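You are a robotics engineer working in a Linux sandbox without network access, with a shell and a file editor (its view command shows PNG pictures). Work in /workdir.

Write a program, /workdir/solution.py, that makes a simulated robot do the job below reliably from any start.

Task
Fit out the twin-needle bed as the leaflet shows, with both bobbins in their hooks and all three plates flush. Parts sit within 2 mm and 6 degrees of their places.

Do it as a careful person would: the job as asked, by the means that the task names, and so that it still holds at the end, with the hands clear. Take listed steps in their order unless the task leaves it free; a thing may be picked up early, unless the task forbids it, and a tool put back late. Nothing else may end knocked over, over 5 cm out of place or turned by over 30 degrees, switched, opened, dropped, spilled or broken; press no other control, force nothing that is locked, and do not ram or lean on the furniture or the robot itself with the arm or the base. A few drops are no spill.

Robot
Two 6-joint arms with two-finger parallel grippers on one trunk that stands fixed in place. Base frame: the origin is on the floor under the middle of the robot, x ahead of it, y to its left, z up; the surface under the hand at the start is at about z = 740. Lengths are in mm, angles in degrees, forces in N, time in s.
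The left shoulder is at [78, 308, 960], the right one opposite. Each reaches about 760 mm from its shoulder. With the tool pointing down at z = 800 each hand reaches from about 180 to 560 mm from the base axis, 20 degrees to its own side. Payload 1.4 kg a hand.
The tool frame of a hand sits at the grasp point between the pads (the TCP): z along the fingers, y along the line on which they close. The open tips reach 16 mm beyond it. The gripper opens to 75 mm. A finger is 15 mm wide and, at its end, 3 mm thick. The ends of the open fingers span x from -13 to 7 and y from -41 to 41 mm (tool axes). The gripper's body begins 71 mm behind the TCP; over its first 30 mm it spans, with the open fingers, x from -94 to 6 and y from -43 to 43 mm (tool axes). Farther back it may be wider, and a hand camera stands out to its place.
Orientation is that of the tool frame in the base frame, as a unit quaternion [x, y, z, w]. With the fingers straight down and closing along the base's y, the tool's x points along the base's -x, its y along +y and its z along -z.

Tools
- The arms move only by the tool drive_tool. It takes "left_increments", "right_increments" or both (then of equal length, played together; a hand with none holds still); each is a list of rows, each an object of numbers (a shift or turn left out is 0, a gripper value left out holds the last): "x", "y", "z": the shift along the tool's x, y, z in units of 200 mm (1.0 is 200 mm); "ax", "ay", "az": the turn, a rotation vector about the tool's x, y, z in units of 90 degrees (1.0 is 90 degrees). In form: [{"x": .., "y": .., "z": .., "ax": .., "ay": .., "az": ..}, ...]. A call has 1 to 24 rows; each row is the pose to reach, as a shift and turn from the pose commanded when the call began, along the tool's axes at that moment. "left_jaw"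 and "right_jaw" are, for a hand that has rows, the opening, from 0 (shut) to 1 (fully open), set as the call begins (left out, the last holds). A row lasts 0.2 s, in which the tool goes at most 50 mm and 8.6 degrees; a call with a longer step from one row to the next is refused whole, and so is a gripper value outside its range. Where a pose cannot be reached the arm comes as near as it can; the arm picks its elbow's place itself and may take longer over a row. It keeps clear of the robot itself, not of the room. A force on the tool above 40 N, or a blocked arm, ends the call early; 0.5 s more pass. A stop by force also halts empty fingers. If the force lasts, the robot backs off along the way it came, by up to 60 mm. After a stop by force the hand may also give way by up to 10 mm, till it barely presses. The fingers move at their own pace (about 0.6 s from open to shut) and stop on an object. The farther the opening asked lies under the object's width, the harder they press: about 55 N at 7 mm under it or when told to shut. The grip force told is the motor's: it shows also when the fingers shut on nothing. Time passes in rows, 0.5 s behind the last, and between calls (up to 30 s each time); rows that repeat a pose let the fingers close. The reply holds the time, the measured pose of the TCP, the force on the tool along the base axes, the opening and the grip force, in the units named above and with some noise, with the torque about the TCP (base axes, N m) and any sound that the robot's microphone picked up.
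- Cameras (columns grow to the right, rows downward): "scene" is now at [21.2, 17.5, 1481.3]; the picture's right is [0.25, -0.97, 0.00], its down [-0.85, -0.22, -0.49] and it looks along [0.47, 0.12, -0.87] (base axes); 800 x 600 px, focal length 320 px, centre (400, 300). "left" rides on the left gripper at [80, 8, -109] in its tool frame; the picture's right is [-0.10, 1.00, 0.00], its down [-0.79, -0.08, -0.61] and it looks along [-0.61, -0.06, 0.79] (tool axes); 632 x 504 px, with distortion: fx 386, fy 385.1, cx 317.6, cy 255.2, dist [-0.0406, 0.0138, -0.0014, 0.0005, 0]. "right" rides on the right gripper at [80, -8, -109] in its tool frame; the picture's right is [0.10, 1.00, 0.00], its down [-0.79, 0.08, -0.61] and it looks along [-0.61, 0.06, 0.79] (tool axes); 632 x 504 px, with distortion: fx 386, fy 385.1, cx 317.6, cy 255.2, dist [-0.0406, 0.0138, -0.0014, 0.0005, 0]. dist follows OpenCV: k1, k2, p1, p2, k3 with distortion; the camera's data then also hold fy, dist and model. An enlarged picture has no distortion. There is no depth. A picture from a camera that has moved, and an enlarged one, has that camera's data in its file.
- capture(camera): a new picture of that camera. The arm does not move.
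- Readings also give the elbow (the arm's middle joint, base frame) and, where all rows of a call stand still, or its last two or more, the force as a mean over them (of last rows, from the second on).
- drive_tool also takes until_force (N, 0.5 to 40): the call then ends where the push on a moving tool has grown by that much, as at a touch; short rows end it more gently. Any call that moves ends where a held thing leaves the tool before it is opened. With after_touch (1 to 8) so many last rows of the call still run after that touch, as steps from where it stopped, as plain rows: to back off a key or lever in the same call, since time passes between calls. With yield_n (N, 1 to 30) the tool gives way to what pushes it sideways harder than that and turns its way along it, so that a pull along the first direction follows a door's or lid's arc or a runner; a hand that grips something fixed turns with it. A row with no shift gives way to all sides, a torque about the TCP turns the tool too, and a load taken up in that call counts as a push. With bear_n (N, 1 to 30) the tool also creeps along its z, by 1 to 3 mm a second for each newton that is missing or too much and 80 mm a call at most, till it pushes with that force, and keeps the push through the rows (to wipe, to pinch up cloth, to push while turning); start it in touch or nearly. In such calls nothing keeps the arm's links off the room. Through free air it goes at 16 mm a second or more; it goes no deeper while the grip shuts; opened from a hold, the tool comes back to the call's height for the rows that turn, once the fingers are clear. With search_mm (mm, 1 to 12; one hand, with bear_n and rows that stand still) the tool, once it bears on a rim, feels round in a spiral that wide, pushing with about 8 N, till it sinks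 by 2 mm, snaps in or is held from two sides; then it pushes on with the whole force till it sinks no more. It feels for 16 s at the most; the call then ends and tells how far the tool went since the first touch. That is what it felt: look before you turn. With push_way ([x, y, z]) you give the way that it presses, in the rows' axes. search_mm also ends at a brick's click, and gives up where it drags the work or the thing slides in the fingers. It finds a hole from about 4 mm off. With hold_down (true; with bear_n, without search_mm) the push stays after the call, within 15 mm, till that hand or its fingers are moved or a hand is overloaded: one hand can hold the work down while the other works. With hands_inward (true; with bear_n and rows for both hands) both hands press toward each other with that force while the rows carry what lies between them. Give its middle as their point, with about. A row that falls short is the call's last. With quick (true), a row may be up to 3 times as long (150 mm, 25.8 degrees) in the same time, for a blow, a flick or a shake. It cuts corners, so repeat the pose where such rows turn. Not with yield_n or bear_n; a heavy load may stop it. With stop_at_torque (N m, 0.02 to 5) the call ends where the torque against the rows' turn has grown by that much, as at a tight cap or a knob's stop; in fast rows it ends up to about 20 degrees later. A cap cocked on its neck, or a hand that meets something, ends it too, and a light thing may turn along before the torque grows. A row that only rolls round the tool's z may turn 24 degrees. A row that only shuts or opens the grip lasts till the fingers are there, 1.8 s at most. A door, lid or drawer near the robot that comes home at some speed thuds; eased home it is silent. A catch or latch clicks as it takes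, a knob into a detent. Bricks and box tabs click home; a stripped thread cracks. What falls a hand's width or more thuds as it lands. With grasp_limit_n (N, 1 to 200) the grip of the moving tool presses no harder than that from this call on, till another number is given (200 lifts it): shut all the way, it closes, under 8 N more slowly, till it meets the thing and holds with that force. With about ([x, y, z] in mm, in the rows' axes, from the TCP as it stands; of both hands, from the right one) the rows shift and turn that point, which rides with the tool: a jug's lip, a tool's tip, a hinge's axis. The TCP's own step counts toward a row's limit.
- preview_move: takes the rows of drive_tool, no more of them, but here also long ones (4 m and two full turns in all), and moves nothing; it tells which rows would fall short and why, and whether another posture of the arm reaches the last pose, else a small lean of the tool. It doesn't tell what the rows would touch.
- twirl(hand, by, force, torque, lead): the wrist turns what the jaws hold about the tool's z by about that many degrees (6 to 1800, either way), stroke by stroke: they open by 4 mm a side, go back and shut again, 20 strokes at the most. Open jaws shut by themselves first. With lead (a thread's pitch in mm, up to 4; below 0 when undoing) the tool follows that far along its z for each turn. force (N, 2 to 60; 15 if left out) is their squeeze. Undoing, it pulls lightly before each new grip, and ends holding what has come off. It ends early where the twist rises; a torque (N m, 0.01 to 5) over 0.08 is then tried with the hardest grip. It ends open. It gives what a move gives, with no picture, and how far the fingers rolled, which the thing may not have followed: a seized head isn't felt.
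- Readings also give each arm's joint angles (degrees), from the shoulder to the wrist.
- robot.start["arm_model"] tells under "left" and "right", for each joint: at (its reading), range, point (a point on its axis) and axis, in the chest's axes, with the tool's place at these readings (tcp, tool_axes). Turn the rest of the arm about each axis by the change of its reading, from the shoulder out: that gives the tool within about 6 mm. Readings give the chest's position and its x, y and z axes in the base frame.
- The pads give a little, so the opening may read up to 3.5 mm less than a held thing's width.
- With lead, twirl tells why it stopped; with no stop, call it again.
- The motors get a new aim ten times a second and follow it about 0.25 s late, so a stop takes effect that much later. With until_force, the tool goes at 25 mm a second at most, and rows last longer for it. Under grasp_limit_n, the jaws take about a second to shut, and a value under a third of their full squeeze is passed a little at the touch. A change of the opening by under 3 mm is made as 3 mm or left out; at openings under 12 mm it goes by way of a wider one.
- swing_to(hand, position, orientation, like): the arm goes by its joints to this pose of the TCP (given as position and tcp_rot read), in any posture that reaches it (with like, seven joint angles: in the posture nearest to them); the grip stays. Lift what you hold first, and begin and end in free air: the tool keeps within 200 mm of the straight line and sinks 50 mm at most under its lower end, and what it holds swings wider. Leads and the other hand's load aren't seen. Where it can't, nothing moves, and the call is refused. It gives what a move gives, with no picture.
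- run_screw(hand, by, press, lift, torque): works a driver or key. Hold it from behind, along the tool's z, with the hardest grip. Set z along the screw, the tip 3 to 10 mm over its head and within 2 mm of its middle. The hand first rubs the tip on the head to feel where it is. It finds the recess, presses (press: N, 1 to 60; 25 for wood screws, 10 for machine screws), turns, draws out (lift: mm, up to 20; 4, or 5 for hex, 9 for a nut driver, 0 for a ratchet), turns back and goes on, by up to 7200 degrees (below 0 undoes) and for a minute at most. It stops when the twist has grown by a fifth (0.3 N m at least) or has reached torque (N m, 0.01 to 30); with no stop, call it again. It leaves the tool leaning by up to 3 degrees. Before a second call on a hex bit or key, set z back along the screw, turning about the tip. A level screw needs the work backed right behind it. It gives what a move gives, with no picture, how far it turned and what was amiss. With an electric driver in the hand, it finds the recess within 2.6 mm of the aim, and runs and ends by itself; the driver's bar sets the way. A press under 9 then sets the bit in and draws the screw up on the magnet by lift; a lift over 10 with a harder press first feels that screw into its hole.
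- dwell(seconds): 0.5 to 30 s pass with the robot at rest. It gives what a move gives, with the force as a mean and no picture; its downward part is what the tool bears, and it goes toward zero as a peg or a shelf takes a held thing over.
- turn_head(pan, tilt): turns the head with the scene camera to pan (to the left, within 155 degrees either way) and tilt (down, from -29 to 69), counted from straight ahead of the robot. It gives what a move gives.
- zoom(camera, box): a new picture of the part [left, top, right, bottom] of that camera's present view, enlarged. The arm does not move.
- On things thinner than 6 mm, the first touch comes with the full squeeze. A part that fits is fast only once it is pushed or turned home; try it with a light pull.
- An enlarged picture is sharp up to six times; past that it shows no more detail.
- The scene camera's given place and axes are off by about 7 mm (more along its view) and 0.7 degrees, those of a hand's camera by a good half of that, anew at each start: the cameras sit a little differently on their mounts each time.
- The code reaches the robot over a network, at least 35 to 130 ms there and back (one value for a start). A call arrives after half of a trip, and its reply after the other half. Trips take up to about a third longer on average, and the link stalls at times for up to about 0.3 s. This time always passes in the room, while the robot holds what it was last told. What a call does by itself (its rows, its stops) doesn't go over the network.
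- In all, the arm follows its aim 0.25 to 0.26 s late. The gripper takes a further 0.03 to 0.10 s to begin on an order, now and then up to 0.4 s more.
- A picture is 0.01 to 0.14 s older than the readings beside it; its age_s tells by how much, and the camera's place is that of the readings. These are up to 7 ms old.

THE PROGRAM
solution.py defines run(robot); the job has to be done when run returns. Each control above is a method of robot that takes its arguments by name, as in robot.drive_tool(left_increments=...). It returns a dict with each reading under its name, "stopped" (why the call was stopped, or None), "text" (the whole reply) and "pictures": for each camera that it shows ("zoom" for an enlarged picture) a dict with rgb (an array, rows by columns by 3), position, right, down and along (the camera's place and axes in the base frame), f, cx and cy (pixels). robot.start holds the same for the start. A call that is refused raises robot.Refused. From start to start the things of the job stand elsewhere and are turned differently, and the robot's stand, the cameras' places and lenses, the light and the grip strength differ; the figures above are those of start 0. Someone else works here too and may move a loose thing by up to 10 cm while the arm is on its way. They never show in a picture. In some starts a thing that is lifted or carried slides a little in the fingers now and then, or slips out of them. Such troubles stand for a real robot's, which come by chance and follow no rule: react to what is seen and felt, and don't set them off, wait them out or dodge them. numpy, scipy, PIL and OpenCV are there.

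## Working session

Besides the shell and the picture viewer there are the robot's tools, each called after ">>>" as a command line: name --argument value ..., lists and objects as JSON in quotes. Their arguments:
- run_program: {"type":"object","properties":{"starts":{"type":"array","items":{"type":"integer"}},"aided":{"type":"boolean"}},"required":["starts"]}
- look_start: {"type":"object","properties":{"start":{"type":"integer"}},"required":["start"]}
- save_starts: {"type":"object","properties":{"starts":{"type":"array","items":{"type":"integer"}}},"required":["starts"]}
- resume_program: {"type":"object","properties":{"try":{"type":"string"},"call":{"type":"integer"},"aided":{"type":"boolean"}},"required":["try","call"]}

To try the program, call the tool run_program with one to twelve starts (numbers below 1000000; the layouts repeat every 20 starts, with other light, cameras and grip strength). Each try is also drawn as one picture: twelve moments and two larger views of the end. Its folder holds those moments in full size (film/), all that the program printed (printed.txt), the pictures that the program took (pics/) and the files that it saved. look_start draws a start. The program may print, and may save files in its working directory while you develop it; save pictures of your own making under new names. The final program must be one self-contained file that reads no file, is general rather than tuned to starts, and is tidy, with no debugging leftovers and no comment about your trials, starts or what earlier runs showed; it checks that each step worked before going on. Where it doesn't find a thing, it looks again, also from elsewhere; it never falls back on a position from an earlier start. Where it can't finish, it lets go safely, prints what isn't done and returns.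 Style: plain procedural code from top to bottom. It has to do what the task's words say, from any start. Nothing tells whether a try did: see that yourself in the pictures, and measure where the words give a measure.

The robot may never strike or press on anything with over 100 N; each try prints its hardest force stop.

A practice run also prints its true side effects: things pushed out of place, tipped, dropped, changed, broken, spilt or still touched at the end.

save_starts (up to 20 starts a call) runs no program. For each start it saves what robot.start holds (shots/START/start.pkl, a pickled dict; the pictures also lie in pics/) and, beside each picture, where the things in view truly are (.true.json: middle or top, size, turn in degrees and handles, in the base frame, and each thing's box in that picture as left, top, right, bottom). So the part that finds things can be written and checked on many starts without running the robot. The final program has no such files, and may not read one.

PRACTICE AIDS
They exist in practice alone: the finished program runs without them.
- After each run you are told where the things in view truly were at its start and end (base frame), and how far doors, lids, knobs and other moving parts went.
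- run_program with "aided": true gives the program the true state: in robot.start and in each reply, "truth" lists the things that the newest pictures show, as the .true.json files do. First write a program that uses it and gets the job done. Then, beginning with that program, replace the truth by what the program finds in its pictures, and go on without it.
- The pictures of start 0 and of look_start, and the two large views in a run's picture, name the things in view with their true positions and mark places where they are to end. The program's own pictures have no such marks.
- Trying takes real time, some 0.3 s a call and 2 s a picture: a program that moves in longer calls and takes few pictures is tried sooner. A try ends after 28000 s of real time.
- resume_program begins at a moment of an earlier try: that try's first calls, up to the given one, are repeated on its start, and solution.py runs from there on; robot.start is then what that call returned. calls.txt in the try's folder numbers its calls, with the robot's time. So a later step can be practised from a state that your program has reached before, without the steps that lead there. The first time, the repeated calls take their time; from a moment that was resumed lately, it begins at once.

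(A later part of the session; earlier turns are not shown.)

>>> run_program --starts '[0,1,2,3,4,5,6,7,8,9]' --aided true

```text
start 0: the program ran to its end; ended at 7 s after 13 calls; force stops 0; side effects: none; picture: runs/007_start0/film.png
truly, at the start (base frame, mm): topstitch bobbin middle [446.0, -135.0, 762.0], turned -98.0 degrees; hook cover middle [406.0, 342.0, 765.0], turned 3.0 degrees; topstitch bobbin middle [506.0, -142.0, 762.0], turned -98.0 degrees; hook cover middle [506.0, 347.0, 765.0], turned 3.0 degrees; twin feed dog middle [387.0, -127.0, 762.0], turned -8.0 degrees; brass throat plate middle [316.0, 338.0, 759.0], turned 3.0 degrees; edge guide middle [322.0, -117.0, 758.0], turned -98.0 degrees; plate board middle [416.0, 343.0, 748.0], turned -87.0 degrees; bobbin board middle [411.0, -130.0, 750.0], turned -98.0 degrees
truly, at the end (base frame, mm): topstitch bobbin middle [446.0, -135.0, 762.0], turned -98.0 degrees; hook cover middle [406.0, 342.0, 765.0], turned 3.0 degrees; topstitch bobbin middle [506.0, -142.0, 762.0], turned -98.0 degrees; hook cover middle [506.0, 347.0, 765.0], turned 3.0 degrees; twin feed dog middle [387.0, -127.0, 762.0], turned -8.0 degrees; brass throat plate middle [316.0, 338.0, 759.0], turned 3.0 degrees; edge guide middle [322.0, -117.0, 758.0], turned -98.0 degrees; plate board middle [416.0, 343.0, 748.0], turned -87.0 degrees; tension disc middle [550.0, -515.0, 759.0], turned -90.0 degrees; bobbin board middle [411.0, -130.0, 750.0], turned -98.0 degrees; tension disc middle [610.0, -515.0, 759.0], turned -90.0 degrees; disc board middle [610.0, -575.0, 750.0], turned -90.0 degrees; felt washer middle [670.0, -515.0, 759.0], turned -90.0 degrees
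left t 0.9 cmd [310. 410. 960.] err [-9.3  4.6 -0.3] [ 0.43  3.36 -2.47] F [2.4, 1.4, 1.2] q [-24.0, 1.9, 0.0, 106.5, 64.5, 90.6, -6.6] []
right t 2.2 cmd [ 310. -410.  960.] err [-3.2  3.9 -2.8] [ 1.22  2.54 -1.92] F [2.1, -0.3, 1.5] q [-23.3, 2.4, 0.0, 106.5, 63.9, 89.6, -1.3] []
time: 2.2
left_position: [308.2, 414.8, 959.4]
left_tcp_rot: [-0.171, 0.982, 0.023, 0.074]
left_force: [2.6, 1.9, 2.2]
left_moment: [-0.01, 0.05, -0.04]
left_width: 75.0
left_gripper_force: 0.1
left_joint angles: [-23.8, 1.8, 0.0, 106.6, 62.8, 90.6, -4.2]
left_elbow: [86.1, 310.9, 1224.0]
right_position: [306.8, -406.1, 957.2]
right_tcp_rot: [0.19, 0.98, -0.01, 0.062]
right_force: [2.1, -0.3, 1.5]
right_moment: [-0.02, 0.07, -0.03]
right_width: 75.0
right_gripper_force: 0.1
right_joint angles: [-23.3, 2.4, 0.0, 106.5, 63.9, 89.6, -1.3]
right_elbow: [88.1, -311.8, 1224.1]
chest position: [0.2, 0.2, 960.1]
chest axes: [[1.0, -0.0001, 0.0], [0.0001, 1.0, 0.0], [0.0, 0.0, 1.0]]
head pan, tilt: [14.6, 61.0]
[]
left t 5.6 cmd [310. 410. 960.] err [-1.9  4.9 -0.6] [ 0.78  1.52 -0.13] F [2.1, 2.0, 1.9] q [-23.8, 1.8, 0.0, 106.6, 62.8, 90.6, -4.2] []
right t 7.4 cmd [ 310. -410.  960.] err [-1.   0.5 -2. ] [ 0.6   1.73 -0.57] F [2.7, -0.6, 2.1] q [-23.5, 2.2, 0.0, 106.6, 63.1, 89.6, -2.9] []

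start 1: the program ran to its end; ended at 8 s after 13 calls; force stops 0; side effects: none; picture: runs/007_start1/film.png
truly, at the start (base frame, mm): topstitch bobbin middle [497.0, -155.0, 762.0], turned -104.0 degrees; hook cover middle [465.0, 282.0, 765.0], turned -1.0 degrees; topstitch bobbin middle [555.0, -170.0, 762.0], turned -104.0 degrees; hook cover middle [565.0, 280.0, 765.0], turned -1.0 degrees; twin feed dog middle [439.0, -140.0, 762.0], turned -14.0 degrees; brass throat plate middle [375.0, 284.0, 759.0], turned -1.0 degrees; edge guide middle [376.0, -124.0, 758.0], turned -104.0 degrees; bobbin board middle [463.0, -146.0, 750.0], turned -104.0 degrees; plate board middle [475.0, 282.0, 748.0], turned -91.0 degrees
truly, at the end (base frame, mm): topstitch bobbin middle [497.0, -155.0, 762.0], turned -104.0 degrees; hook cover middle [465.0, 282.0, 765.0], turned -1.0 degrees; topstitch bobbin middle [555.0, -170.0, 762.0], turned -104.0 degrees; hook cover middle [565.0, 280.0, 765.0], turned -1.0 degrees; twin feed dog middle [439.0, -140.0, 762.0], turned -14.0 degrees; brass throat plate middle [375.0, 284.0, 759.0], turned -1.0 degrees; edge guide middle [376.0, -124.0, 758.0], turned -104.0 degrees; plate board middle [475.0, 282.0, 748.0], turned -91.0 degrees; tension disc middle [550.0, -565.0, 759.0], turned -90.0 degrees; bobbin board middle [463.0, -146.0, 750.0], turned -104.0 degrees; tension disc middle [610.0, -565.0, 759.0], turned -90.0 degrees; disc board middle [610.0, -625.0, 750.0], turned -90.0 degrees; felt washer middle [670.0, -565.0, 759.0], turned -90.0 degrees
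left t 0.9 cmd [310. 410. 960.] err [-9.4 -0.4 -1.4] [ 0.14  4.13 -3.4 ] F [2.2, -0.5, 0.9] q [-23.0, 2.2, 0.0, 106.4, 65.1, 90.7, -6.6] []
right t 2.2 cmd [ 310. -410.  960.] err [-3.3  2.9 -2.3] [ 1.08  2.56 -1.71] F [2.7, -0.2, 1.1] q [-23.4, 2.4, 0.0, 106.4, 64.0, 89.7, -1.7] []
time: 2.2
left_position: [308.1, 410.4, 958.0]
left_tcp_rot: [-0.163, 0.984, 0.021, 0.066]
left_force: [3.2, 0.3, 1.0]
left_moment: [0.0, 0.07, -0.03]
left_width: 74.9
left_gripper_force: 0.0
left_joint angles: [-23.0, 2.2, 0.0, 106.5, 63.3, 90.5, -4.3]
left_elbow: [88.0, 312.0, 1224.0]
right_position: [306.7, -407.1, 957.7]
right_tcp_rot: [0.188, 0.98, -0.011, 0.062]
right_force: [2.7, -0.2, 1.1]
right_moment: [-0.01, 0.07, -0.03]
right_width: 74.9
right_gripper_force: 0.1
right_joint angles: [-23.4, 2.4, 0.0, 106.4, 64.0, 89.7, -1.7]
right_elbow: [88.1, -312.0, 1224.1]
chest position: [0.0, 0.0, 959.9]
chest axes: [[1.0, -0.0001, 0.0], [0.0001, 1.0, 0.0], [0.0, 0.0, 1.0]]
head pan, tilt: [4.1, 49.0]
[]
left t 5.7 cmd [310. 410. 960.] err [-2.2  0.5 -3.1] [ 0.05  2.11 -1.01] F [2.2, 0.1, 0.1] q [-23.2, 2.2, 0.0, 106.8, 63.0, 90.2, -4.3] []
right t 7.5 cmd [ 310. -410.  960.] err [-1.9  0.5 -2.6] [ 0.63  1.84 -0.69] F [1.9, -0.8, 0.7] q [-23.5, 2.1, 0.0, 106.7, 63.2, 89.6, -2.8] []

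start 2: the program ran to its end; ended at 8 s after 13 calls; force stops 0; side effects: none; picture: runs/007_start2/film.png
truly, at the start (base frame, mm): topstitch bobbin middle [460.0, -176.0, 762.0], turned -109.0 degrees; hook cover middle [427.0, 312.0, 765.0], turned -6.0 degrees; topstitch bobbin middle [516.0, -196.0, 762.0], turned -109.0 degrees; hook cover middle [526.0, 301.0, 765.0], turned -6.0 degrees; twin feed dog middle [403.0, -157.0, 762.0], turned -19.0 degrees; brass throat plate middle [337.0, 322.0, 759.0], turned -6.0 degrees; edge guide middle [342.0, -135.0, 758.0], turned -109.0 degrees; bobbin board middle [427.0, -165.0, 750.0], turned -109.0 degrees; plate board middle [436.0, 311.0, 748.0], turned -96.0 degrees
truly, at the end (base frame, mm): topstitch bobbin middle [460.0, -176.0, 762.0], turned -109.0 degrees; hook cover middle [427.0, 312.0, 765.0], turned -6.0 degrees; topstitch bobbin middle [516.0, -196.0, 762.0], turned -109.0 degrees; hook cover middle [526.0, 301.0, 765.0], turned -6.0 degrees; twin feed dog middle [403.0, -157.0, 762.0], turned -19.0 degrees; brass throat plate middle [337.0, 322.0, 759.0], turned -6.0 degrees; edge guide middle [342.0, -135.0, 758.0], turned -109.0 degrees; plate board middle [436.0, 311.0, 748.0], turned -96.0 degrees; bobbin board middle [427.0, -165.0, 750.0], turned -109.0 degrees; tension disc middle [600.0, -565.0, 759.0], turned -90.0 degrees; tension disc middle [660.0, -565.0, 759.0], turned -90.0 degrees
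left t 1.6 cmd [310. 410. 960.] err [-2.8  0.4 -2.1] [0.04 2.05 1.92] F [2.5, 0.8, 0.5] q [-23.4, 2.0, 0.0, 106.7, 63.2, 90.5, -1.7] []
right t 2.7 cmd [ 310. -410.  960.] err [-5.   2.5 -1.8] [ 1.03  2.58 -1.02] F [1.9, -1.1, 0.3] q [-23.5, 2.1, 0.0, 106.5, 64.1, 89.5, -2.5] []
time: 2.7
left_position: [308.3, 410.9, 957.9]
left_tcp_rot: [-0.178, 0.981, 0.018, 0.071]
left_force: [2.1, 1.0, 0.7]
left_moment: [0.01, 0.05, 0.01]
left_width: 75.0
left_gripper_force: 0.1
left_joint angles: [-23.5, 2.0, 0.0, 106.7, 62.9, 90.1, -3.0]
left_elbow: [87.0, 312.1, 1223.9]
right_position: [305.0, -407.5, 958.2]
right_tcp_rot: [0.182, 0.981, -0.011, 0.062]
right_force: [1.9, -1.1, 0.3]
right_moment: [-0.02, 0.02, -0.02]
right_width: 75.0
right_gripper_force: 0.1
right_joint angles: [-23.5, 2.1, 0.0, 106.5, 64.1, 89.5, -2.5]
right_elbow: [86.9, -312.0, 1224.0]
chest position: [0.0, 0.0, 960.0]
chest axes: [[1.0, -0.0001, 0.0], [0.0001, 1.0, 0.0], [0.0, 0.0, 1.0]]
head pan, tilt: [4.7, 58.1]
[]
left t 6.2 cmd [310. 410. 960.] err [-1.6  0.8 -2.1] [-0.02  1.72  0.62] F [1.4, 0.2, 0.9] q [-23.5, 2.0, 0.0, 106.7, 62.9, 90.2, -2.9] []
right t 8.1 cmd [ 310. -410.  960.] err [-1.8  0.4 -3.2] [ 0.74  1.82 -0.56] F [1.7, -1.1, 0.3] q [-23.6, 2.1, 0.0, 106.8, 63.0, 89.5, -3.0] []

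start 3: the program ran to its end; ended at 7 s after 13 calls; force stops 0; side effects: none; picture: runs/007_start3/film.png
truly, at the start (base frame, mm): topstitch bobbin middle [539.0, -195.0, 762.0], turned -56.0 degrees; hook cover middle [444.0, 232.0, 765.0], turned 17.0 degrees; topstitch bobbin middle [588.0, -161.0, 762.0], turned -56.0 degrees; hook cover middle [540.0, 262.0, 765.0], turned 17.0 degrees; twin feed dog middle [489.0, -229.0, 762.0], turned 34.0 degrees; brass throat plate middle [358.0, 206.0, 759.0], turned 17.0 degrees; edge guide middle [435.0, -264.0, 758.0], turned -56.0 degrees; bobbin board middle [509.0, -215.0, 750.0], turned -56.0 degrees; plate board middle [454.0, 235.0, 748.0], turned -73.0 degrees
truly, at the end (base frame, mm): topstitch bobbin middle [539.0, -195.0, 762.0], turned -56.0 degrees; hook cover middle [444.0, 232.0, 765.0], turned 17.0 degrees; topstitch bobbin middle [588.0, -161.0, 762.0], turned -56.0 degrees; hook cover middle [540.0, 262.0, 765.0], turned 17.0 degrees; twin feed dog middle [489.0, -229.0, 762.0], turned 34.0 degrees; brass throat plate middle [358.0, 206.0, 759.0], turned 17.0 degrees; edge guide middle [435.0, -264.0, 758.0], turned -56.0 degrees; plate board middle [454.0, 235.0, 748.0], turned -73.0 degrees; bobbin board middle [509.0, -215.0, 750.0], turned -56.0 degrees; tension disc middle [600.0, -565.0, 759.0], turned -90.0 degrees; tension disc middle [660.0, -565.0, 759.0], turned -90.0 degrees
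left t 0.9 cmd [310. 410. 960.] err [-7.  -0.1 -0.7] [-0.12  3.27 -2.75] F [3.7, 0.8, 1.8] q [-23.3, 2.1, 0.0, 106.4, 64.6, 90.2, -6.1] []
right t 2.1 cmd [ 310. -410.  960.] err [-2.9  1.7 -0.3] [ 0.39  2.1  -1.41] F [2.4, -0.3, 1.1] q [-23.3, 2.0, 0.0, 106.4, 63.8, 90.1, -1.8] []
time: 2.1
left_position: [310.0, 411.7, 958.9]
left_tcp_rot: [-0.163, 0.984, 0.019, 0.074]
left_force: [2.3, 1.3, 0.7]
left_moment: [0.04, 0.06, -0.02]
left_width: 75.1
left_gripper_force: 0.0
left_joint angles: [-23.3, 2.0, 0.0, 106.5, 62.8, 90.1, -4.4]
left_elbow: [87.2, 311.9, 1224.0]
right_position: [307.1, -408.3, 959.7]
right_tcp_rot: [0.185, 0.98, -0.016, 0.067]
right_force: [2.4, -0.3, 1.1]
right_moment: [-0.01, 0.1, 0.02]
right_width: 75.1
right_gripper_force: 0.0
right_joint angles: [-23.3, 2.0, 0.0, 106.4, 63.8, 90.1, -1.8]
right_elbow: [87.1, -311.1, 1224.2]
chest position: [-0.1, 0.0, 959.8]
chest axes: [[1.0, -0.0001, 0.0], [0.0001, 1.0, 0.0], [0.0, 0.0, 1.0]]
head pan, tilt: [1.2, 57.1]
[]
left t 5.5 cmd [310. 410. 960.] err [-0.5  1.5 -1.6] [ 0.24  1.68 -1.01] F [2.6, 1.3, 1.3] q [-23.3, 2.0, 0.0, 106.6, 62.8, 90.1, -4.4] []
right t 7.3 cmd [ 310. -410.  960.] err [-1.3 -0.4 -1.3] [ 0.14  1.69 -0.72] F [1.3, -0.9, 0.8] q [-23.4, 2.0, 0.0, 106.6, 63.1, 90.1, -2.8] []

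start 4: the program ran to its end; ended at 9 s after 13 calls; force stops 0; side effects: none; picture: runs/007_start4/film.png
truly, at the start (base frame, mm): topstitch bobbin middle [542.0, -147.0, 762.0], turned -112.0 degrees; hook cover middle [363.0, 270.0, 765.0], turned 22.0 degrees; topstitch bobbin middle [597.0, -169.0, 762.0], turned -112.0 degrees; hook cover middle [456.0, 307.0, 765.0], turned 22.0 degrees; twin feed dog middle [486.0, -124.0, 762.0], turned -22.0 degrees; brass throat plate middle [279.0, 237.0, 759.0], turned 22.0 degrees; edge guide middle [426.0, -100.0, 758.0], turned -112.0 degrees; plate board middle [372.0, 274.0, 748.0], turned -68.0 degrees; bobbin board middle [509.0, -134.0, 750.0], turned -112.0 degrees
truly, at the end (base frame, mm): topstitch bobbin middle [542.0, -147.0, 762.0], turned -112.0 degrees; hook cover middle [363.0, 270.0, 765.0], turned 22.0 degrees; topstitch bobbin middle [597.0, -169.0, 762.0], turned -112.0 degrees; hook cover middle [456.0, 307.0, 765.0], turned 22.0 degrees; twin feed dog middle [486.0, -124.0, 762.0], turned -22.0 degrees; brass throat plate middle [279.0, 237.0, 759.0], turned 22.0 degrees; edge guide middle [426.0, -100.0, 758.0], turned -112.0 degrees; plate board middle [372.0, 274.0, 748.0], turned -68.0 degrees; tension disc middle [550.0, -515.0, 759.0], turned -90.0 degrees; tension disc middle [610.0, -515.0, 759.0], turned -90.0 degrees; bobbin board middle [509.0, -134.0, 750.0], turned -112.0 degrees; disc board middle [610.0, -575.0, 750.0], turned -90.0 degrees; felt washer middle [670.0, -515.0, 759.0], turned -90.0 degrees
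left t 1.6 cmd [310. 410. 960.] err [-2.1 -3.5 -2. ] [-1.25  2.06  1.93] F [3.3, 0.7, 1.0] q [-23.4, 2.2, 0.0, 106.5, 63.7, 89.4, -1.4] []
right t 2.8 cmd [ 310. -410.  960.] err [-5.9  3.4 -1. ] [ 1.13  2.91 -1.58] F [1.8, -1.5, 0.9] q [-23.4, 2.2, 0.0, 106.4, 64.5, 89.8, -1.8] []
time: 2.8
left_position: [309.1, 408.4, 958.1]
left_tcp_rot: [-0.179, 0.981, 0.011, 0.07]
left_force: [3.2, 1.6, 1.3]
left_moment: [-0.05, 0.06, 0.02]
left_width: 75.0
left_gripper_force: 0.0
left_joint angles: [-23.4, 2.2, 0.0, 106.5, 63.3, 89.4, -2.7]
left_elbow: [87.9, 312.0, 1224.1]
right_position: [304.1, -406.6, 959.0]
right_tcp_rot: [0.187, 0.981, -0.011, 0.059]
right_force: [1.8, -1.5, 0.9]
right_moment: [0.0, 0.07, -0.05]
right_width: 75.0
right_gripper_force: 0.0
right_joint angles: [-23.4, 2.2, 0.0, 106.4, 64.5, 89.8, -1.8]
right_elbow: [87.1, -312.0, 1224.0]
chest position: [-0.1, -0.2, 959.9]
chest axes: [[1.0, -0.0001, 0.0], [0.0001, 1.0, 0.0], [0.0, 0.0, 1.0]]
head pan, tilt: [3.4, 61.6]
[]
left t 6.5 cmd [310. 410. 960.] err [-1.7 -1.7 -2.1] [-0.71  1.59  0.67] F [2.1, 0.8, 0.3] q [-23.4, 1.9, 0.0, 106.9, 63.0, 89.5, -2.7] []
right t 8.4 cmd [ 310. -410.  960.] err [-0.8  0.4 -1.7] [ 0.38  1.65 -0.81] F [3.0, -1.5, 0.5] q [-23.5, 2.1, 0.0, 106.5, 63.1, 89.8, -2.7] []

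start 5: the program ran to its end; ended at 8 s after 13 calls; force stops 0; side effects: none; picture: runs/007_start5/film.png
truly, at the start (base frame, mm): topstitch bobbin middle [503.0, -125.0, 762.0], turned -60.0 degrees; hook cover middle [459.0, 327.0, 765.0], turned -7.0 degrees; topstitch bobbin middle [555.0, -95.0, 762.0], turned -60.0 degrees; hook cover middle [558.0, 315.0, 765.0], turned -7.0 degrees; twin feed dog middle [451.0, -154.0, 762.0], turned 30.0 degrees; brass throat plate middle [370.0, 338.0, 759.0], turned -7.0 degrees; edge guide middle [394.0, -186.0, 758.0], turned -60.0 degrees; bobbin board middle [472.0, -142.0, 750.0], turned -60.0 degrees; plate board middle [469.0, 326.0, 748.0], turned -97.0 degrees; tension disc middle [550.0, -515.0, 759.0], turned -90.0 degrees
truly, at the end (base frame, mm): topstitch bobbin middle [503.0, -125.0, 762.0], turned -60.0 degrees; hook cover middle [459.0, 327.0, 765.0], turned -7.0 degrees; topstitch bobbin middle [555.0, -95.0, 762.0], turned -60.0 degrees; hook cover middle [558.0, 315.0, 765.0], turned -7.0 degrees; twin feed dog middle [451.0, -154.0, 762.0], turned 30.0 degrees; brass throat plate middle [370.0, 338.0, 759.0], turned -7.0 degrees; edge guide middle [394.0, -186.0, 758.0], turned -60.0 degrees; plate board middle [469.0, 326.0, 748.0], turned -97.0 degrees; tension disc middle [550.0, -515.0, 759.0], turned -90.0 degrees; tension disc middle [610.0, -515.0, 759.0], turned -90.0 degrees; bobbin board middle [472.0, -142.0, 750.0], turned -60.0 degrees; disc board middle [610.0, -575.0, 750.0], turned -90.0 degrees; felt washer middle [670.0, -515.0, 759.0], turned -90.0 degrees
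left t 1.0 cmd [310. 410. 960.] err [-10.2   4.2  -1. ] [ 0.05  3.53 -2.5 ] F [2.7, 2.2, 1.0] q [-24.1, 2.0, 0.0, 106.5, 64.7, 90.4, -6.6] []
right t 2.2 cmd [ 310. -410.  960.] err [-2.7  2.1 -1.6] [ 0.66  2.3  -1.38] F [1.9, -1.5, 1.0] q [-23.3, 2.2, 0.0, 106.4, 63.7, 89.9, -2.0] []
time: 2.2
left_position: [306.2, 414.4, 958.0]
left_tcp_rot: [-0.169, 0.983, 0.019, 0.069]
left_force: [2.0, 2.6, 0.9]
left_moment: [0.05, 0.05, -0.06]
left_width: 74.9
left_gripper_force: 0.1
left_joint angles: [-24.1, 1.9, 0.0, 106.8, 63.0, 90.2, -4.5]
left_elbow: [86.1, 312.1, 1223.8]
right_position: [307.3, -407.9, 958.4]
right_tcp_rot: [0.185, 0.981, -0.014, 0.065]
right_force: [1.9, -1.5, 1.0]
right_moment: [0.01, 0.02, -0.04]
right_width: 74.9
right_gripper_force: 0.0
right_joint angles: [-23.3, 2.2, 0.0, 106.4, 63.7, 89.9, -2.0]
right_elbow: [88.1, -312.1, 1224.0]
chest position: [-0.0, 0.0, 960.0]
chest axes: [[1.0, -0.0001, 0.0], [0.0001, 1.0, 0.0], [0.0, 0.0, 1.0]]
head pan, tilt: [25.4, 55.7]
[]
left t 6.2 cmd [310. 410. 960.] err [-3.3  4.3 -2. ] [ 0.14  1.88 -0.2 ] F [2.3, 1.4, 0.2] q [-24.0, 1.9, 0.0, 106.8, 62.9, 90.2, -4.3] []
right t 8.1 cmd [ 310. -410.  960.] err [-1.1  0.  -2.7] [ 0.27  1.79 -0.6 ] F [2.1, -0.9, 1.1] q [-23.4, 2.1, 0.0, 106.7, 62.9, 89.9, -2.9] []

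start 6: the program ran to its end; ended at 9 s after 13 calls; force stops 0; side effects: none; picture: runs/007_start6/film.png
truly, at the start (base frame, mm): topstitch bobbin middle [435.0, -122.0, 762.0], turned -69.0 degrees; hook cover middle [389.0, 310.0, 765.0], turned 5.0 degrees; topstitch bobbin middle [491.0, -100.0, 762.0], turned -69.0 degrees; hook cover middle [488.0, 319.0, 765.0], turned 5.0 degrees; twin feed dog middle [379.0, -144.0, 762.0], turned 21.0 degrees; brass throat plate middle [299.0, 303.0, 759.0], turned 5.0 degrees; edge guide middle [318.0, -167.0, 758.0], turned -69.0 degrees; bobbin board middle [402.0, -135.0, 750.0], turned -69.0 degrees; plate board middle [399.0, 311.0, 748.0], turned -85.0 degrees
truly, at the end (base frame, mm): topstitch bobbin middle [435.0, -122.0, 762.0], turned -69.0 degrees; hook cover middle [389.0, 310.0, 765.0], turned 5.0 degrees; topstitch bobbin middle [491.0, -100.0, 762.0], turned -69.0 degrees; hook cover middle [488.0, 319.0, 765.0], turned 5.0 degrees; twin feed dog middle [379.0, -144.0, 762.0], turned 21.0 degrees; brass throat plate middle [299.0, 303.0, 759.0], turned 5.0 degrees; edge guide middle [318.0, -167.0, 758.0], turned -69.0 degrees; plate board middle [399.0, 311.0, 748.0], turned -85.0 degrees; tension disc middle [550.0, -515.0, 759.0], turned -90.0 degrees; bobbin board middle [402.0, -135.0, 750.0], turned -69.0 degrees; tension disc middle [610.0, -515.0, 759.0], turned -90.0 degrees; disc board middle [610.0, -575.0, 750.0], turned -90.0 degrees; felt washer middle [670.0, -515.0, 759.0], turned -90.0 degrees
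left t 1.6 cmd [310. 410. 960.] err [-0.8 -2.3 -2.2] [-0.92  1.66  1.7 ] F [2.5, 2.4, 0.9] q [-23.4, 2.1, 0.0, 106.6, 63.2, 89.5, -1.6] []
right t 3.0 cmd [ 310. -410.  960.] err [-2.5  3.  -0.9] [ 0.83  1.79 -1.71] F [2.7, -1.7, 1.1] q [-23.3, 1.9, 0.0, 106.6, 63.6, 89.7, -1.6] []
time: 3.0
left_position: [310.6, 409.6, 957.7]
left_tcp_rot: [-0.178, 0.981, 0.013, 0.074]
left_force: [2.1, 0.9, 1.9]
left_moment: [0.01, 0.07, 0.09]
left_width: 75.1
left_gripper_force: 0.1
left_joint angles: [-23.5, 2.1, 0.0, 106.6, 62.7, 89.5, -2.9]
left_elbow: [86.9, 312.1, 1224.0]
right_position: [307.5, -407.0, 959.1]
right_tcp_rot: [0.188, 0.98, -0.012, 0.069]
right_force: [2.7, -1.7, 1.1]
right_moment: [0.0, 0.05, 0.0]
right_width: 75.1
right_gripper_force: 0.1
right_joint angles: [-23.3, 1.9, 0.0, 106.6, 63.6, 89.7, -1.6]
right_elbow: [86.0, -311.1, 1223.9]
chest position: [-0.2, 0.0, 959.9]
chest axes: [[1.0, -0.0001, 0.0], [0.0001, 1.0, 0.0], [0.0, 0.0, 1.0]]
head pan, tilt: [0.0, 61.5]
[]
left t 6.7 cmd [310. 410. 960.] err [ 0.7  0.  -2.4] [-0.51  1.16  0.67] F [2.0, 0.8, 1.3] q [-23.5, 2.1, 0.0, 106.6, 62.6, 89.5, -2.8] []
right t 8.4 cmd [ 310. -410.  960.] err [-1.6  0.8 -1.3] [ 0.48  1.63 -0.69] F [2.7, -0.4, 0.6] q [-23.5, 1.9, 0.0, 106.7, 63.2, 89.7, -2.8] []

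start 7: the program ran to its end; ended at 8 s after 13 calls; force stops 0; side effects: none; picture: runs/007_start7/film.png
truly, at the start (base frame, mm): topstitch bobbin middle [529.0, -139.0, 762.0], turned -90.0 degrees; hook cover middle [389.0, 402.0, 765.0], turned 5.0 degrees; topstitch bobbin middle [589.0, -139.0, 762.0], turned -90.0 degrees; hook cover middle [488.0, 411.0, 765.0], turned 5.0 degrees; twin feed dog middle [469.0, -139.0, 762.0], turned 0.0 degrees; brass throat plate middle [299.0, 393.0, 759.0], turned 5.0 degrees; edge guide middle [404.0, -138.0, 758.0], turned -90.0 degrees; plate board middle [399.0, 402.0, 748.0], turned -85.0 degrees; tension disc middle [550.0, -465.0, 759.0], turned -90.0 degrees; tension disc middle [610.0, -465.0, 759.0], turned -90.0 degrees; disc board middle [610.0, -525.0, 750.0], turned -90.0 degrees
truly, at the end (base frame, mm): topstitch bobbin middle [529.0, -139.0, 762.0], turned -90.0 degrees; hook cover middle [389.0, 402.0, 765.0], turned 5.0 degrees; topstitch bobbin middle [589.0, -139.0, 762.0], turned -90.0 degrees; hook cover middle [488.0, 411.0, 765.0], turned 5.0 degrees; twin feed dog middle [469.0, -139.0, 762.0], turned 0.0 degrees; brass throat plate middle [299.0, 393.0, 759.0], turned 5.0 degrees; edge guide middle [404.0, -138.0, 758.0], turned -90.0 degrees; plate board middle [399.0, 402.0, 748.0], turned -85.0 degrees; tension disc middle [550.0, -465.0, 759.0], turned -90.0 degrees; tension disc middle [610.0, -465.0, 759.0], turned -90.0 degrees; disc board middle [610.0, -525.0, 750.0], turned -90.0 degrees; bobbin board middle [494.0, -139.0, 750.0], turned -90.0 degrees; felt washer middle [670.0, -465.0, 759.0], turned -90.0 degrees
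left t 0.9 cmd [310. 410. 960.] err [-9.2  2.  -1. ] [-0.51  3.55 -2.77] F [2.1, 2.4, 1.6] q [-23.9, 2.2, 0.0, 106.4, 64.9, 89.9, -6.7] []
right t 2.0 cmd [ 310. -410.  960.] err [-7.  -0.4 -1.6] [0.76 2.7  3.63] F [1.5, -0.4, 1.5] q [-23.7, 2.0, 0.0, 106.7, 64.2, 89.2, -7.3] []
time: 2.0
left_position: [307.6, 413.0, 958.5]
left_tcp_rot: [-0.17, 0.983, 0.016, 0.07]
left_force: [3.0, 1.3, 1.0]
left_moment: [0.02, 0.06, -0.01]
left_width: 75.1
left_gripper_force: 0.1
left_joint angles: [-23.9, 2.2, 0.0, 106.4, 63.3, 89.8, -4.3]
left_elbow: [87.0, 311.9, 1224.0]
right_position: [303.0, -410.4, 958.4]
right_tcp_rot: [0.142, 0.988, -0.01, 0.062]
right_force: [1.5, -0.4, 1.5]
right_moment: [0.0, 0.03, 0.0]
right_width: 75.1
right_gripper_force: 0.0
right_joint angles: [-23.7, 2.0, 0.0, 106.7, 64.2, 89.2, -7.3]
right_elbow: [87.0, -311.8, 1223.9]
chest position: [-0.0, 0.0, 960.0]
chest axes: [[1.0, 0.0, 0.0], [0.0, 1.0, 0.0], [0.0, 0.0, 1.0]]
head pan, tilt: [11.2, 49.4]
[]
left t 6.1 cmd [310. 410. 960.] err [-2.5  3.  -1.6] [-0.19  1.82 -0.34] F [3.0, 0.8, 1.8] q [-23.9, 2.2, 0.0, 106.4, 63.2, 89.8, -4.3] []
right t 8.1 cmd [ 310. -410.  960.] err [-1.7  0.5 -2.2] [0.82 1.48 0.51] F [1.8, -2.4, 0.6] q [-23.6, 2.0, 0.0, 106.7, 63.1, 89.2, -4.1] []

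start 8: the program ran to its end; ended at 7 s after 13 calls; force stops 0; side effects: none; picture: runs/007_start8/film.png
truly, at the start (base frame, mm): topstitch bobbin middle [427.0, -164.0, 762.0], turned -118.0 degrees; hook cover middle [385.0, 325.0, 765.0], turned -2.0 degrees; topstitch bobbin middle [480.0, -193.0, 762.0], turned -118.0 degrees; hook cover middle [484.0, 321.0, 765.0], turned -2.0 degrees; twin feed dog middle [374.0, -136.0, 762.0], turned -28.0 degrees; brass throat plate middle [295.0, 329.0, 759.0], turned -2.0 degrees; edge guide middle [317.0, -105.0, 758.0], turned -118.0 degrees; bobbin board middle [396.0, -148.0, 750.0], turned -118.0 degrees; plate board middle [395.0, 325.0, 748.0], turned -92.0 degrees; tension disc middle [550.0, -515.0, 759.0], turned -90.0 degrees
truly, at the end (base frame, mm): topstitch bobbin middle [427.0, -164.0, 762.0], turned -118.0 degrees; hook cover middle [385.0, 325.0, 765.0], turned -2.0 degrees; topstitch bobbin middle [480.0, -193.0, 762.0], turned -118.0 degrees; hook cover middle [484.0, 321.0, 765.0], turned -2.0 degrees; twin feed dog middle [374.0, -136.0, 762.0], turned -28.0 degrees; brass throat plate middle [295.0, 329.0, 759.0], turned -2.0 degrees; edge guide middle [317.0, -105.0, 758.0], turned -118.0 degrees; plate board middle [395.0, 325.0, 748.0], turned -92.0 degrees; tension disc middle [550.0, -515.0, 759.0], turned -90.0 degrees; bobbin board middle [396.0, -148.0, 750.0], turned -118.0 degrees; tension disc middle [610.0, -515.0, 759.0], turned -90.0 degrees; disc board middle [610.0, -575.0, 750.0], turned -90.0 degrees; felt washer middle [670.0, -515.0, 759.0], turned -90.0 degrees
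left t 0.9 cmd [310. 410. 960.] err [-8.8  0.2 -0.6] [ 0.06  3.77 -3.08] F [2.7, -0.1, 0.7] q [-23.1, 2.1, 0.0, 106.4, 65.0, 90.6, -6.3] []
right t 2.0 cmd [ 310. -410.  960.] err [-3.3  0.7 -1.6] [ 0.07  2.28 -1.44] F [2.5, -1.2, 1.8] q [-23.3, 2.0, 0.0, 106.6, 63.5, 90.4, -2.0] []
time: 2.0
left_position: [308.5, 410.9, 959.2]
left_tcp_rot: [-0.164, 0.984, 0.02, 0.069]
left_force: [2.7, 0.5, 1.9]
left_moment: [0.05, 0.06, -0.03]
left_width: 75.1
left_gripper_force: 0.0
left_joint angles: [-23.1, 2.1, 0.0, 106.4, 63.3, 90.4, -4.1]
left_elbow: [87.1, 312.0, 1224.2]
right_position: [306.7, -409.3, 958.4]
right_tcp_rot: [0.185, 0.98, -0.019, 0.066]
right_force: [2.5, -1.2, 1.8]
right_moment: [-0.03, 0.05, -0.04]
right_width: 75.1
right_gripper_force: 0.1
right_joint angles: [-23.3, 2.0, 0.0, 106.6, 63.5, 90.4, -2.0]
right_elbow: [87.1, -312.1, 1224.0]
chest position: [-0.2, 0.0, 960.1]
chest axes: [[1.0, -0.0001, 0.0], [0.0001, 1.0, 0.0], [0.0, 0.0, 1.0]]
head pan, tilt: [-1.1, 67.7]
[]
left t 5.5 cmd [310. 410. 960.] err [-2.   1.1 -1.6] [ 0.29  2.03 -0.88] F [2.7, 1.3, 0.8] q [-23.2, 2.1, 0.0, 106.5, 63.2, 90.4, -4.1] []
right t 7.2 cmd [ 310. -410.  960.] err [-1.  -1.8 -2.1] [-0.19  1.64 -0.97] F [3.2, 0.2, 1.3] q [-23.5, 1.9, 0.0, 106.8, 62.6, 90.4, -2.6] []

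start 9: the program ran to its end; ended at 7 s after 13 calls; force stops 0; side effects: none; picture: runs/007_start9/film.png
truly, at the start (base frame, mm): topstitch bobbin middle [449.0, -145.0, 762.0], turned -84.0 degrees; hook cover middle [448.0, 337.0, 765.0], turned 15.0 degrees; topstitch bobbin middle [508.0, -139.0, 762.0], turned -84.0 degrees; hook cover middle [545.0, 363.0, 765.0], turned 15.0 degrees; twin feed dog middle [389.0, -150.0, 762.0], turned 6.0 degrees; brass throat plate middle [361.0, 315.0, 759.0], turned 15.0 degrees; edge guide middle [324.0, -156.0, 758.0], turned -84.0 degrees; bobbin board middle [414.0, -148.0, 750.0], turned -84.0 degrees; plate board middle [458.0, 340.0, 748.0], turned -75.0 degrees; tension disc middle [550.0, -515.0, 759.0], turned -90.0 degrees
truly, at the end (base frame, mm): topstitch bobbin middle [449.0, -145.0, 762.0], turned -84.0 degrees; hook cover middle [448.0, 337.0, 765.0], turned 15.0 degrees; topstitch bobbin middle [508.0, -139.0, 762.0], turned -84.0 degrees; hook cover middle [545.0, 363.0, 765.0], turned 15.0 degrees; twin feed dog middle [389.0, -150.0, 762.0], turned 6.0 degrees; brass throat plate middle [361.0, 315.0, 759.0], turned 15.0 degrees; edge guide middle [324.0, -156.0, 758.0], turned -84.0 degrees; plate board middle [458.0, 340.0, 748.0], turned -75.0 degrees; tension disc middle [550.0, -515.0, 759.0], turned -90.0 degrees; bobbin board middle [414.0, -148.0, 750.0], turned -84.0 degrees; tension disc middle [610.0, -515.0, 759.0], turned -90.0 degrees; disc board middle [610.0, -575.0, 750.0], turned -90.0 degrees; felt washer middle [670.0, -515.0, 759.0], turned -90.0 degrees
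left t 0.9 cmd [310. 410. 960.] err [-7.9  0.4 -1. ] [ 0.03  3.29 -3.08] F [2.8, 0.7, 1.0] q [-23.3, 1.9, 0.0, 106.7, 64.5, 90.3, -6.4] []
right t 2.1 cmd [ 310. -410.  960.] err [-3.1  2.5 -1.1] [ 0.85  2.15 -1.24] F [2.1, 0.1, 1.4] q [-23.4, 2.0, 0.0, 106.5, 63.8, 89.6, -2.1] []
time: 2.1
left_position: [309.1, 411.3, 958.8]
left_tcp_rot: [-0.165, 0.983, 0.02, 0.073]
left_force: [2.0, -0.2, 1.9]
left_moment: [0.03, 0.08, -0.03]
left_width: 75.0
left_gripper_force: 0.1
left_joint angles: [-23.3, 1.8, 0.0, 106.7, 62.8, 90.3, -4.2]
left_elbow: [86.3, 311.0, 1224.1]
right_position: [306.9, -407.5, 958.9]
right_tcp_rot: [0.184, 0.981, -0.012, 0.066]
right_force: [2.1, 0.1, 1.4]
right_moment: [0.06, 0.07, -0.01]
right_width: 75.0
right_gripper_force: 0.1
right_joint angles: [-23.4, 2.0, 0.0, 106.5, 63.8, 89.6, -2.1]
right_elbow: [87.1, -312.0, 1223.9]
chest position: [0.0, -0.1, 960.1]
chest axes: [[1.0, -0.0001, 0.0], [0.0001, 1.0, 0.0], [0.0, 0.0, 1.0]]
head pan, tilt: [4.3, 59.1]
[]
left t 5.3 cmd [310. 410. 960.] err [-0.7  1.  -1.2] [ 0.27  1.44 -0.77] F [1.7, 1.2, 0.2] q [-23.3, 1.9, 0.0, 106.7, 62.8, 90.1, -4.2] []
right t 7.1 cmd [ 310. -410.  960.] err [-1.2  0.6 -1.7] [ 0.59  1.61 -0.68] F [2.4, -0.2, 1.6] q [-23.5, 2.0, 0.0, 106.6, 63.1, 89.6, -2.8] []
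```

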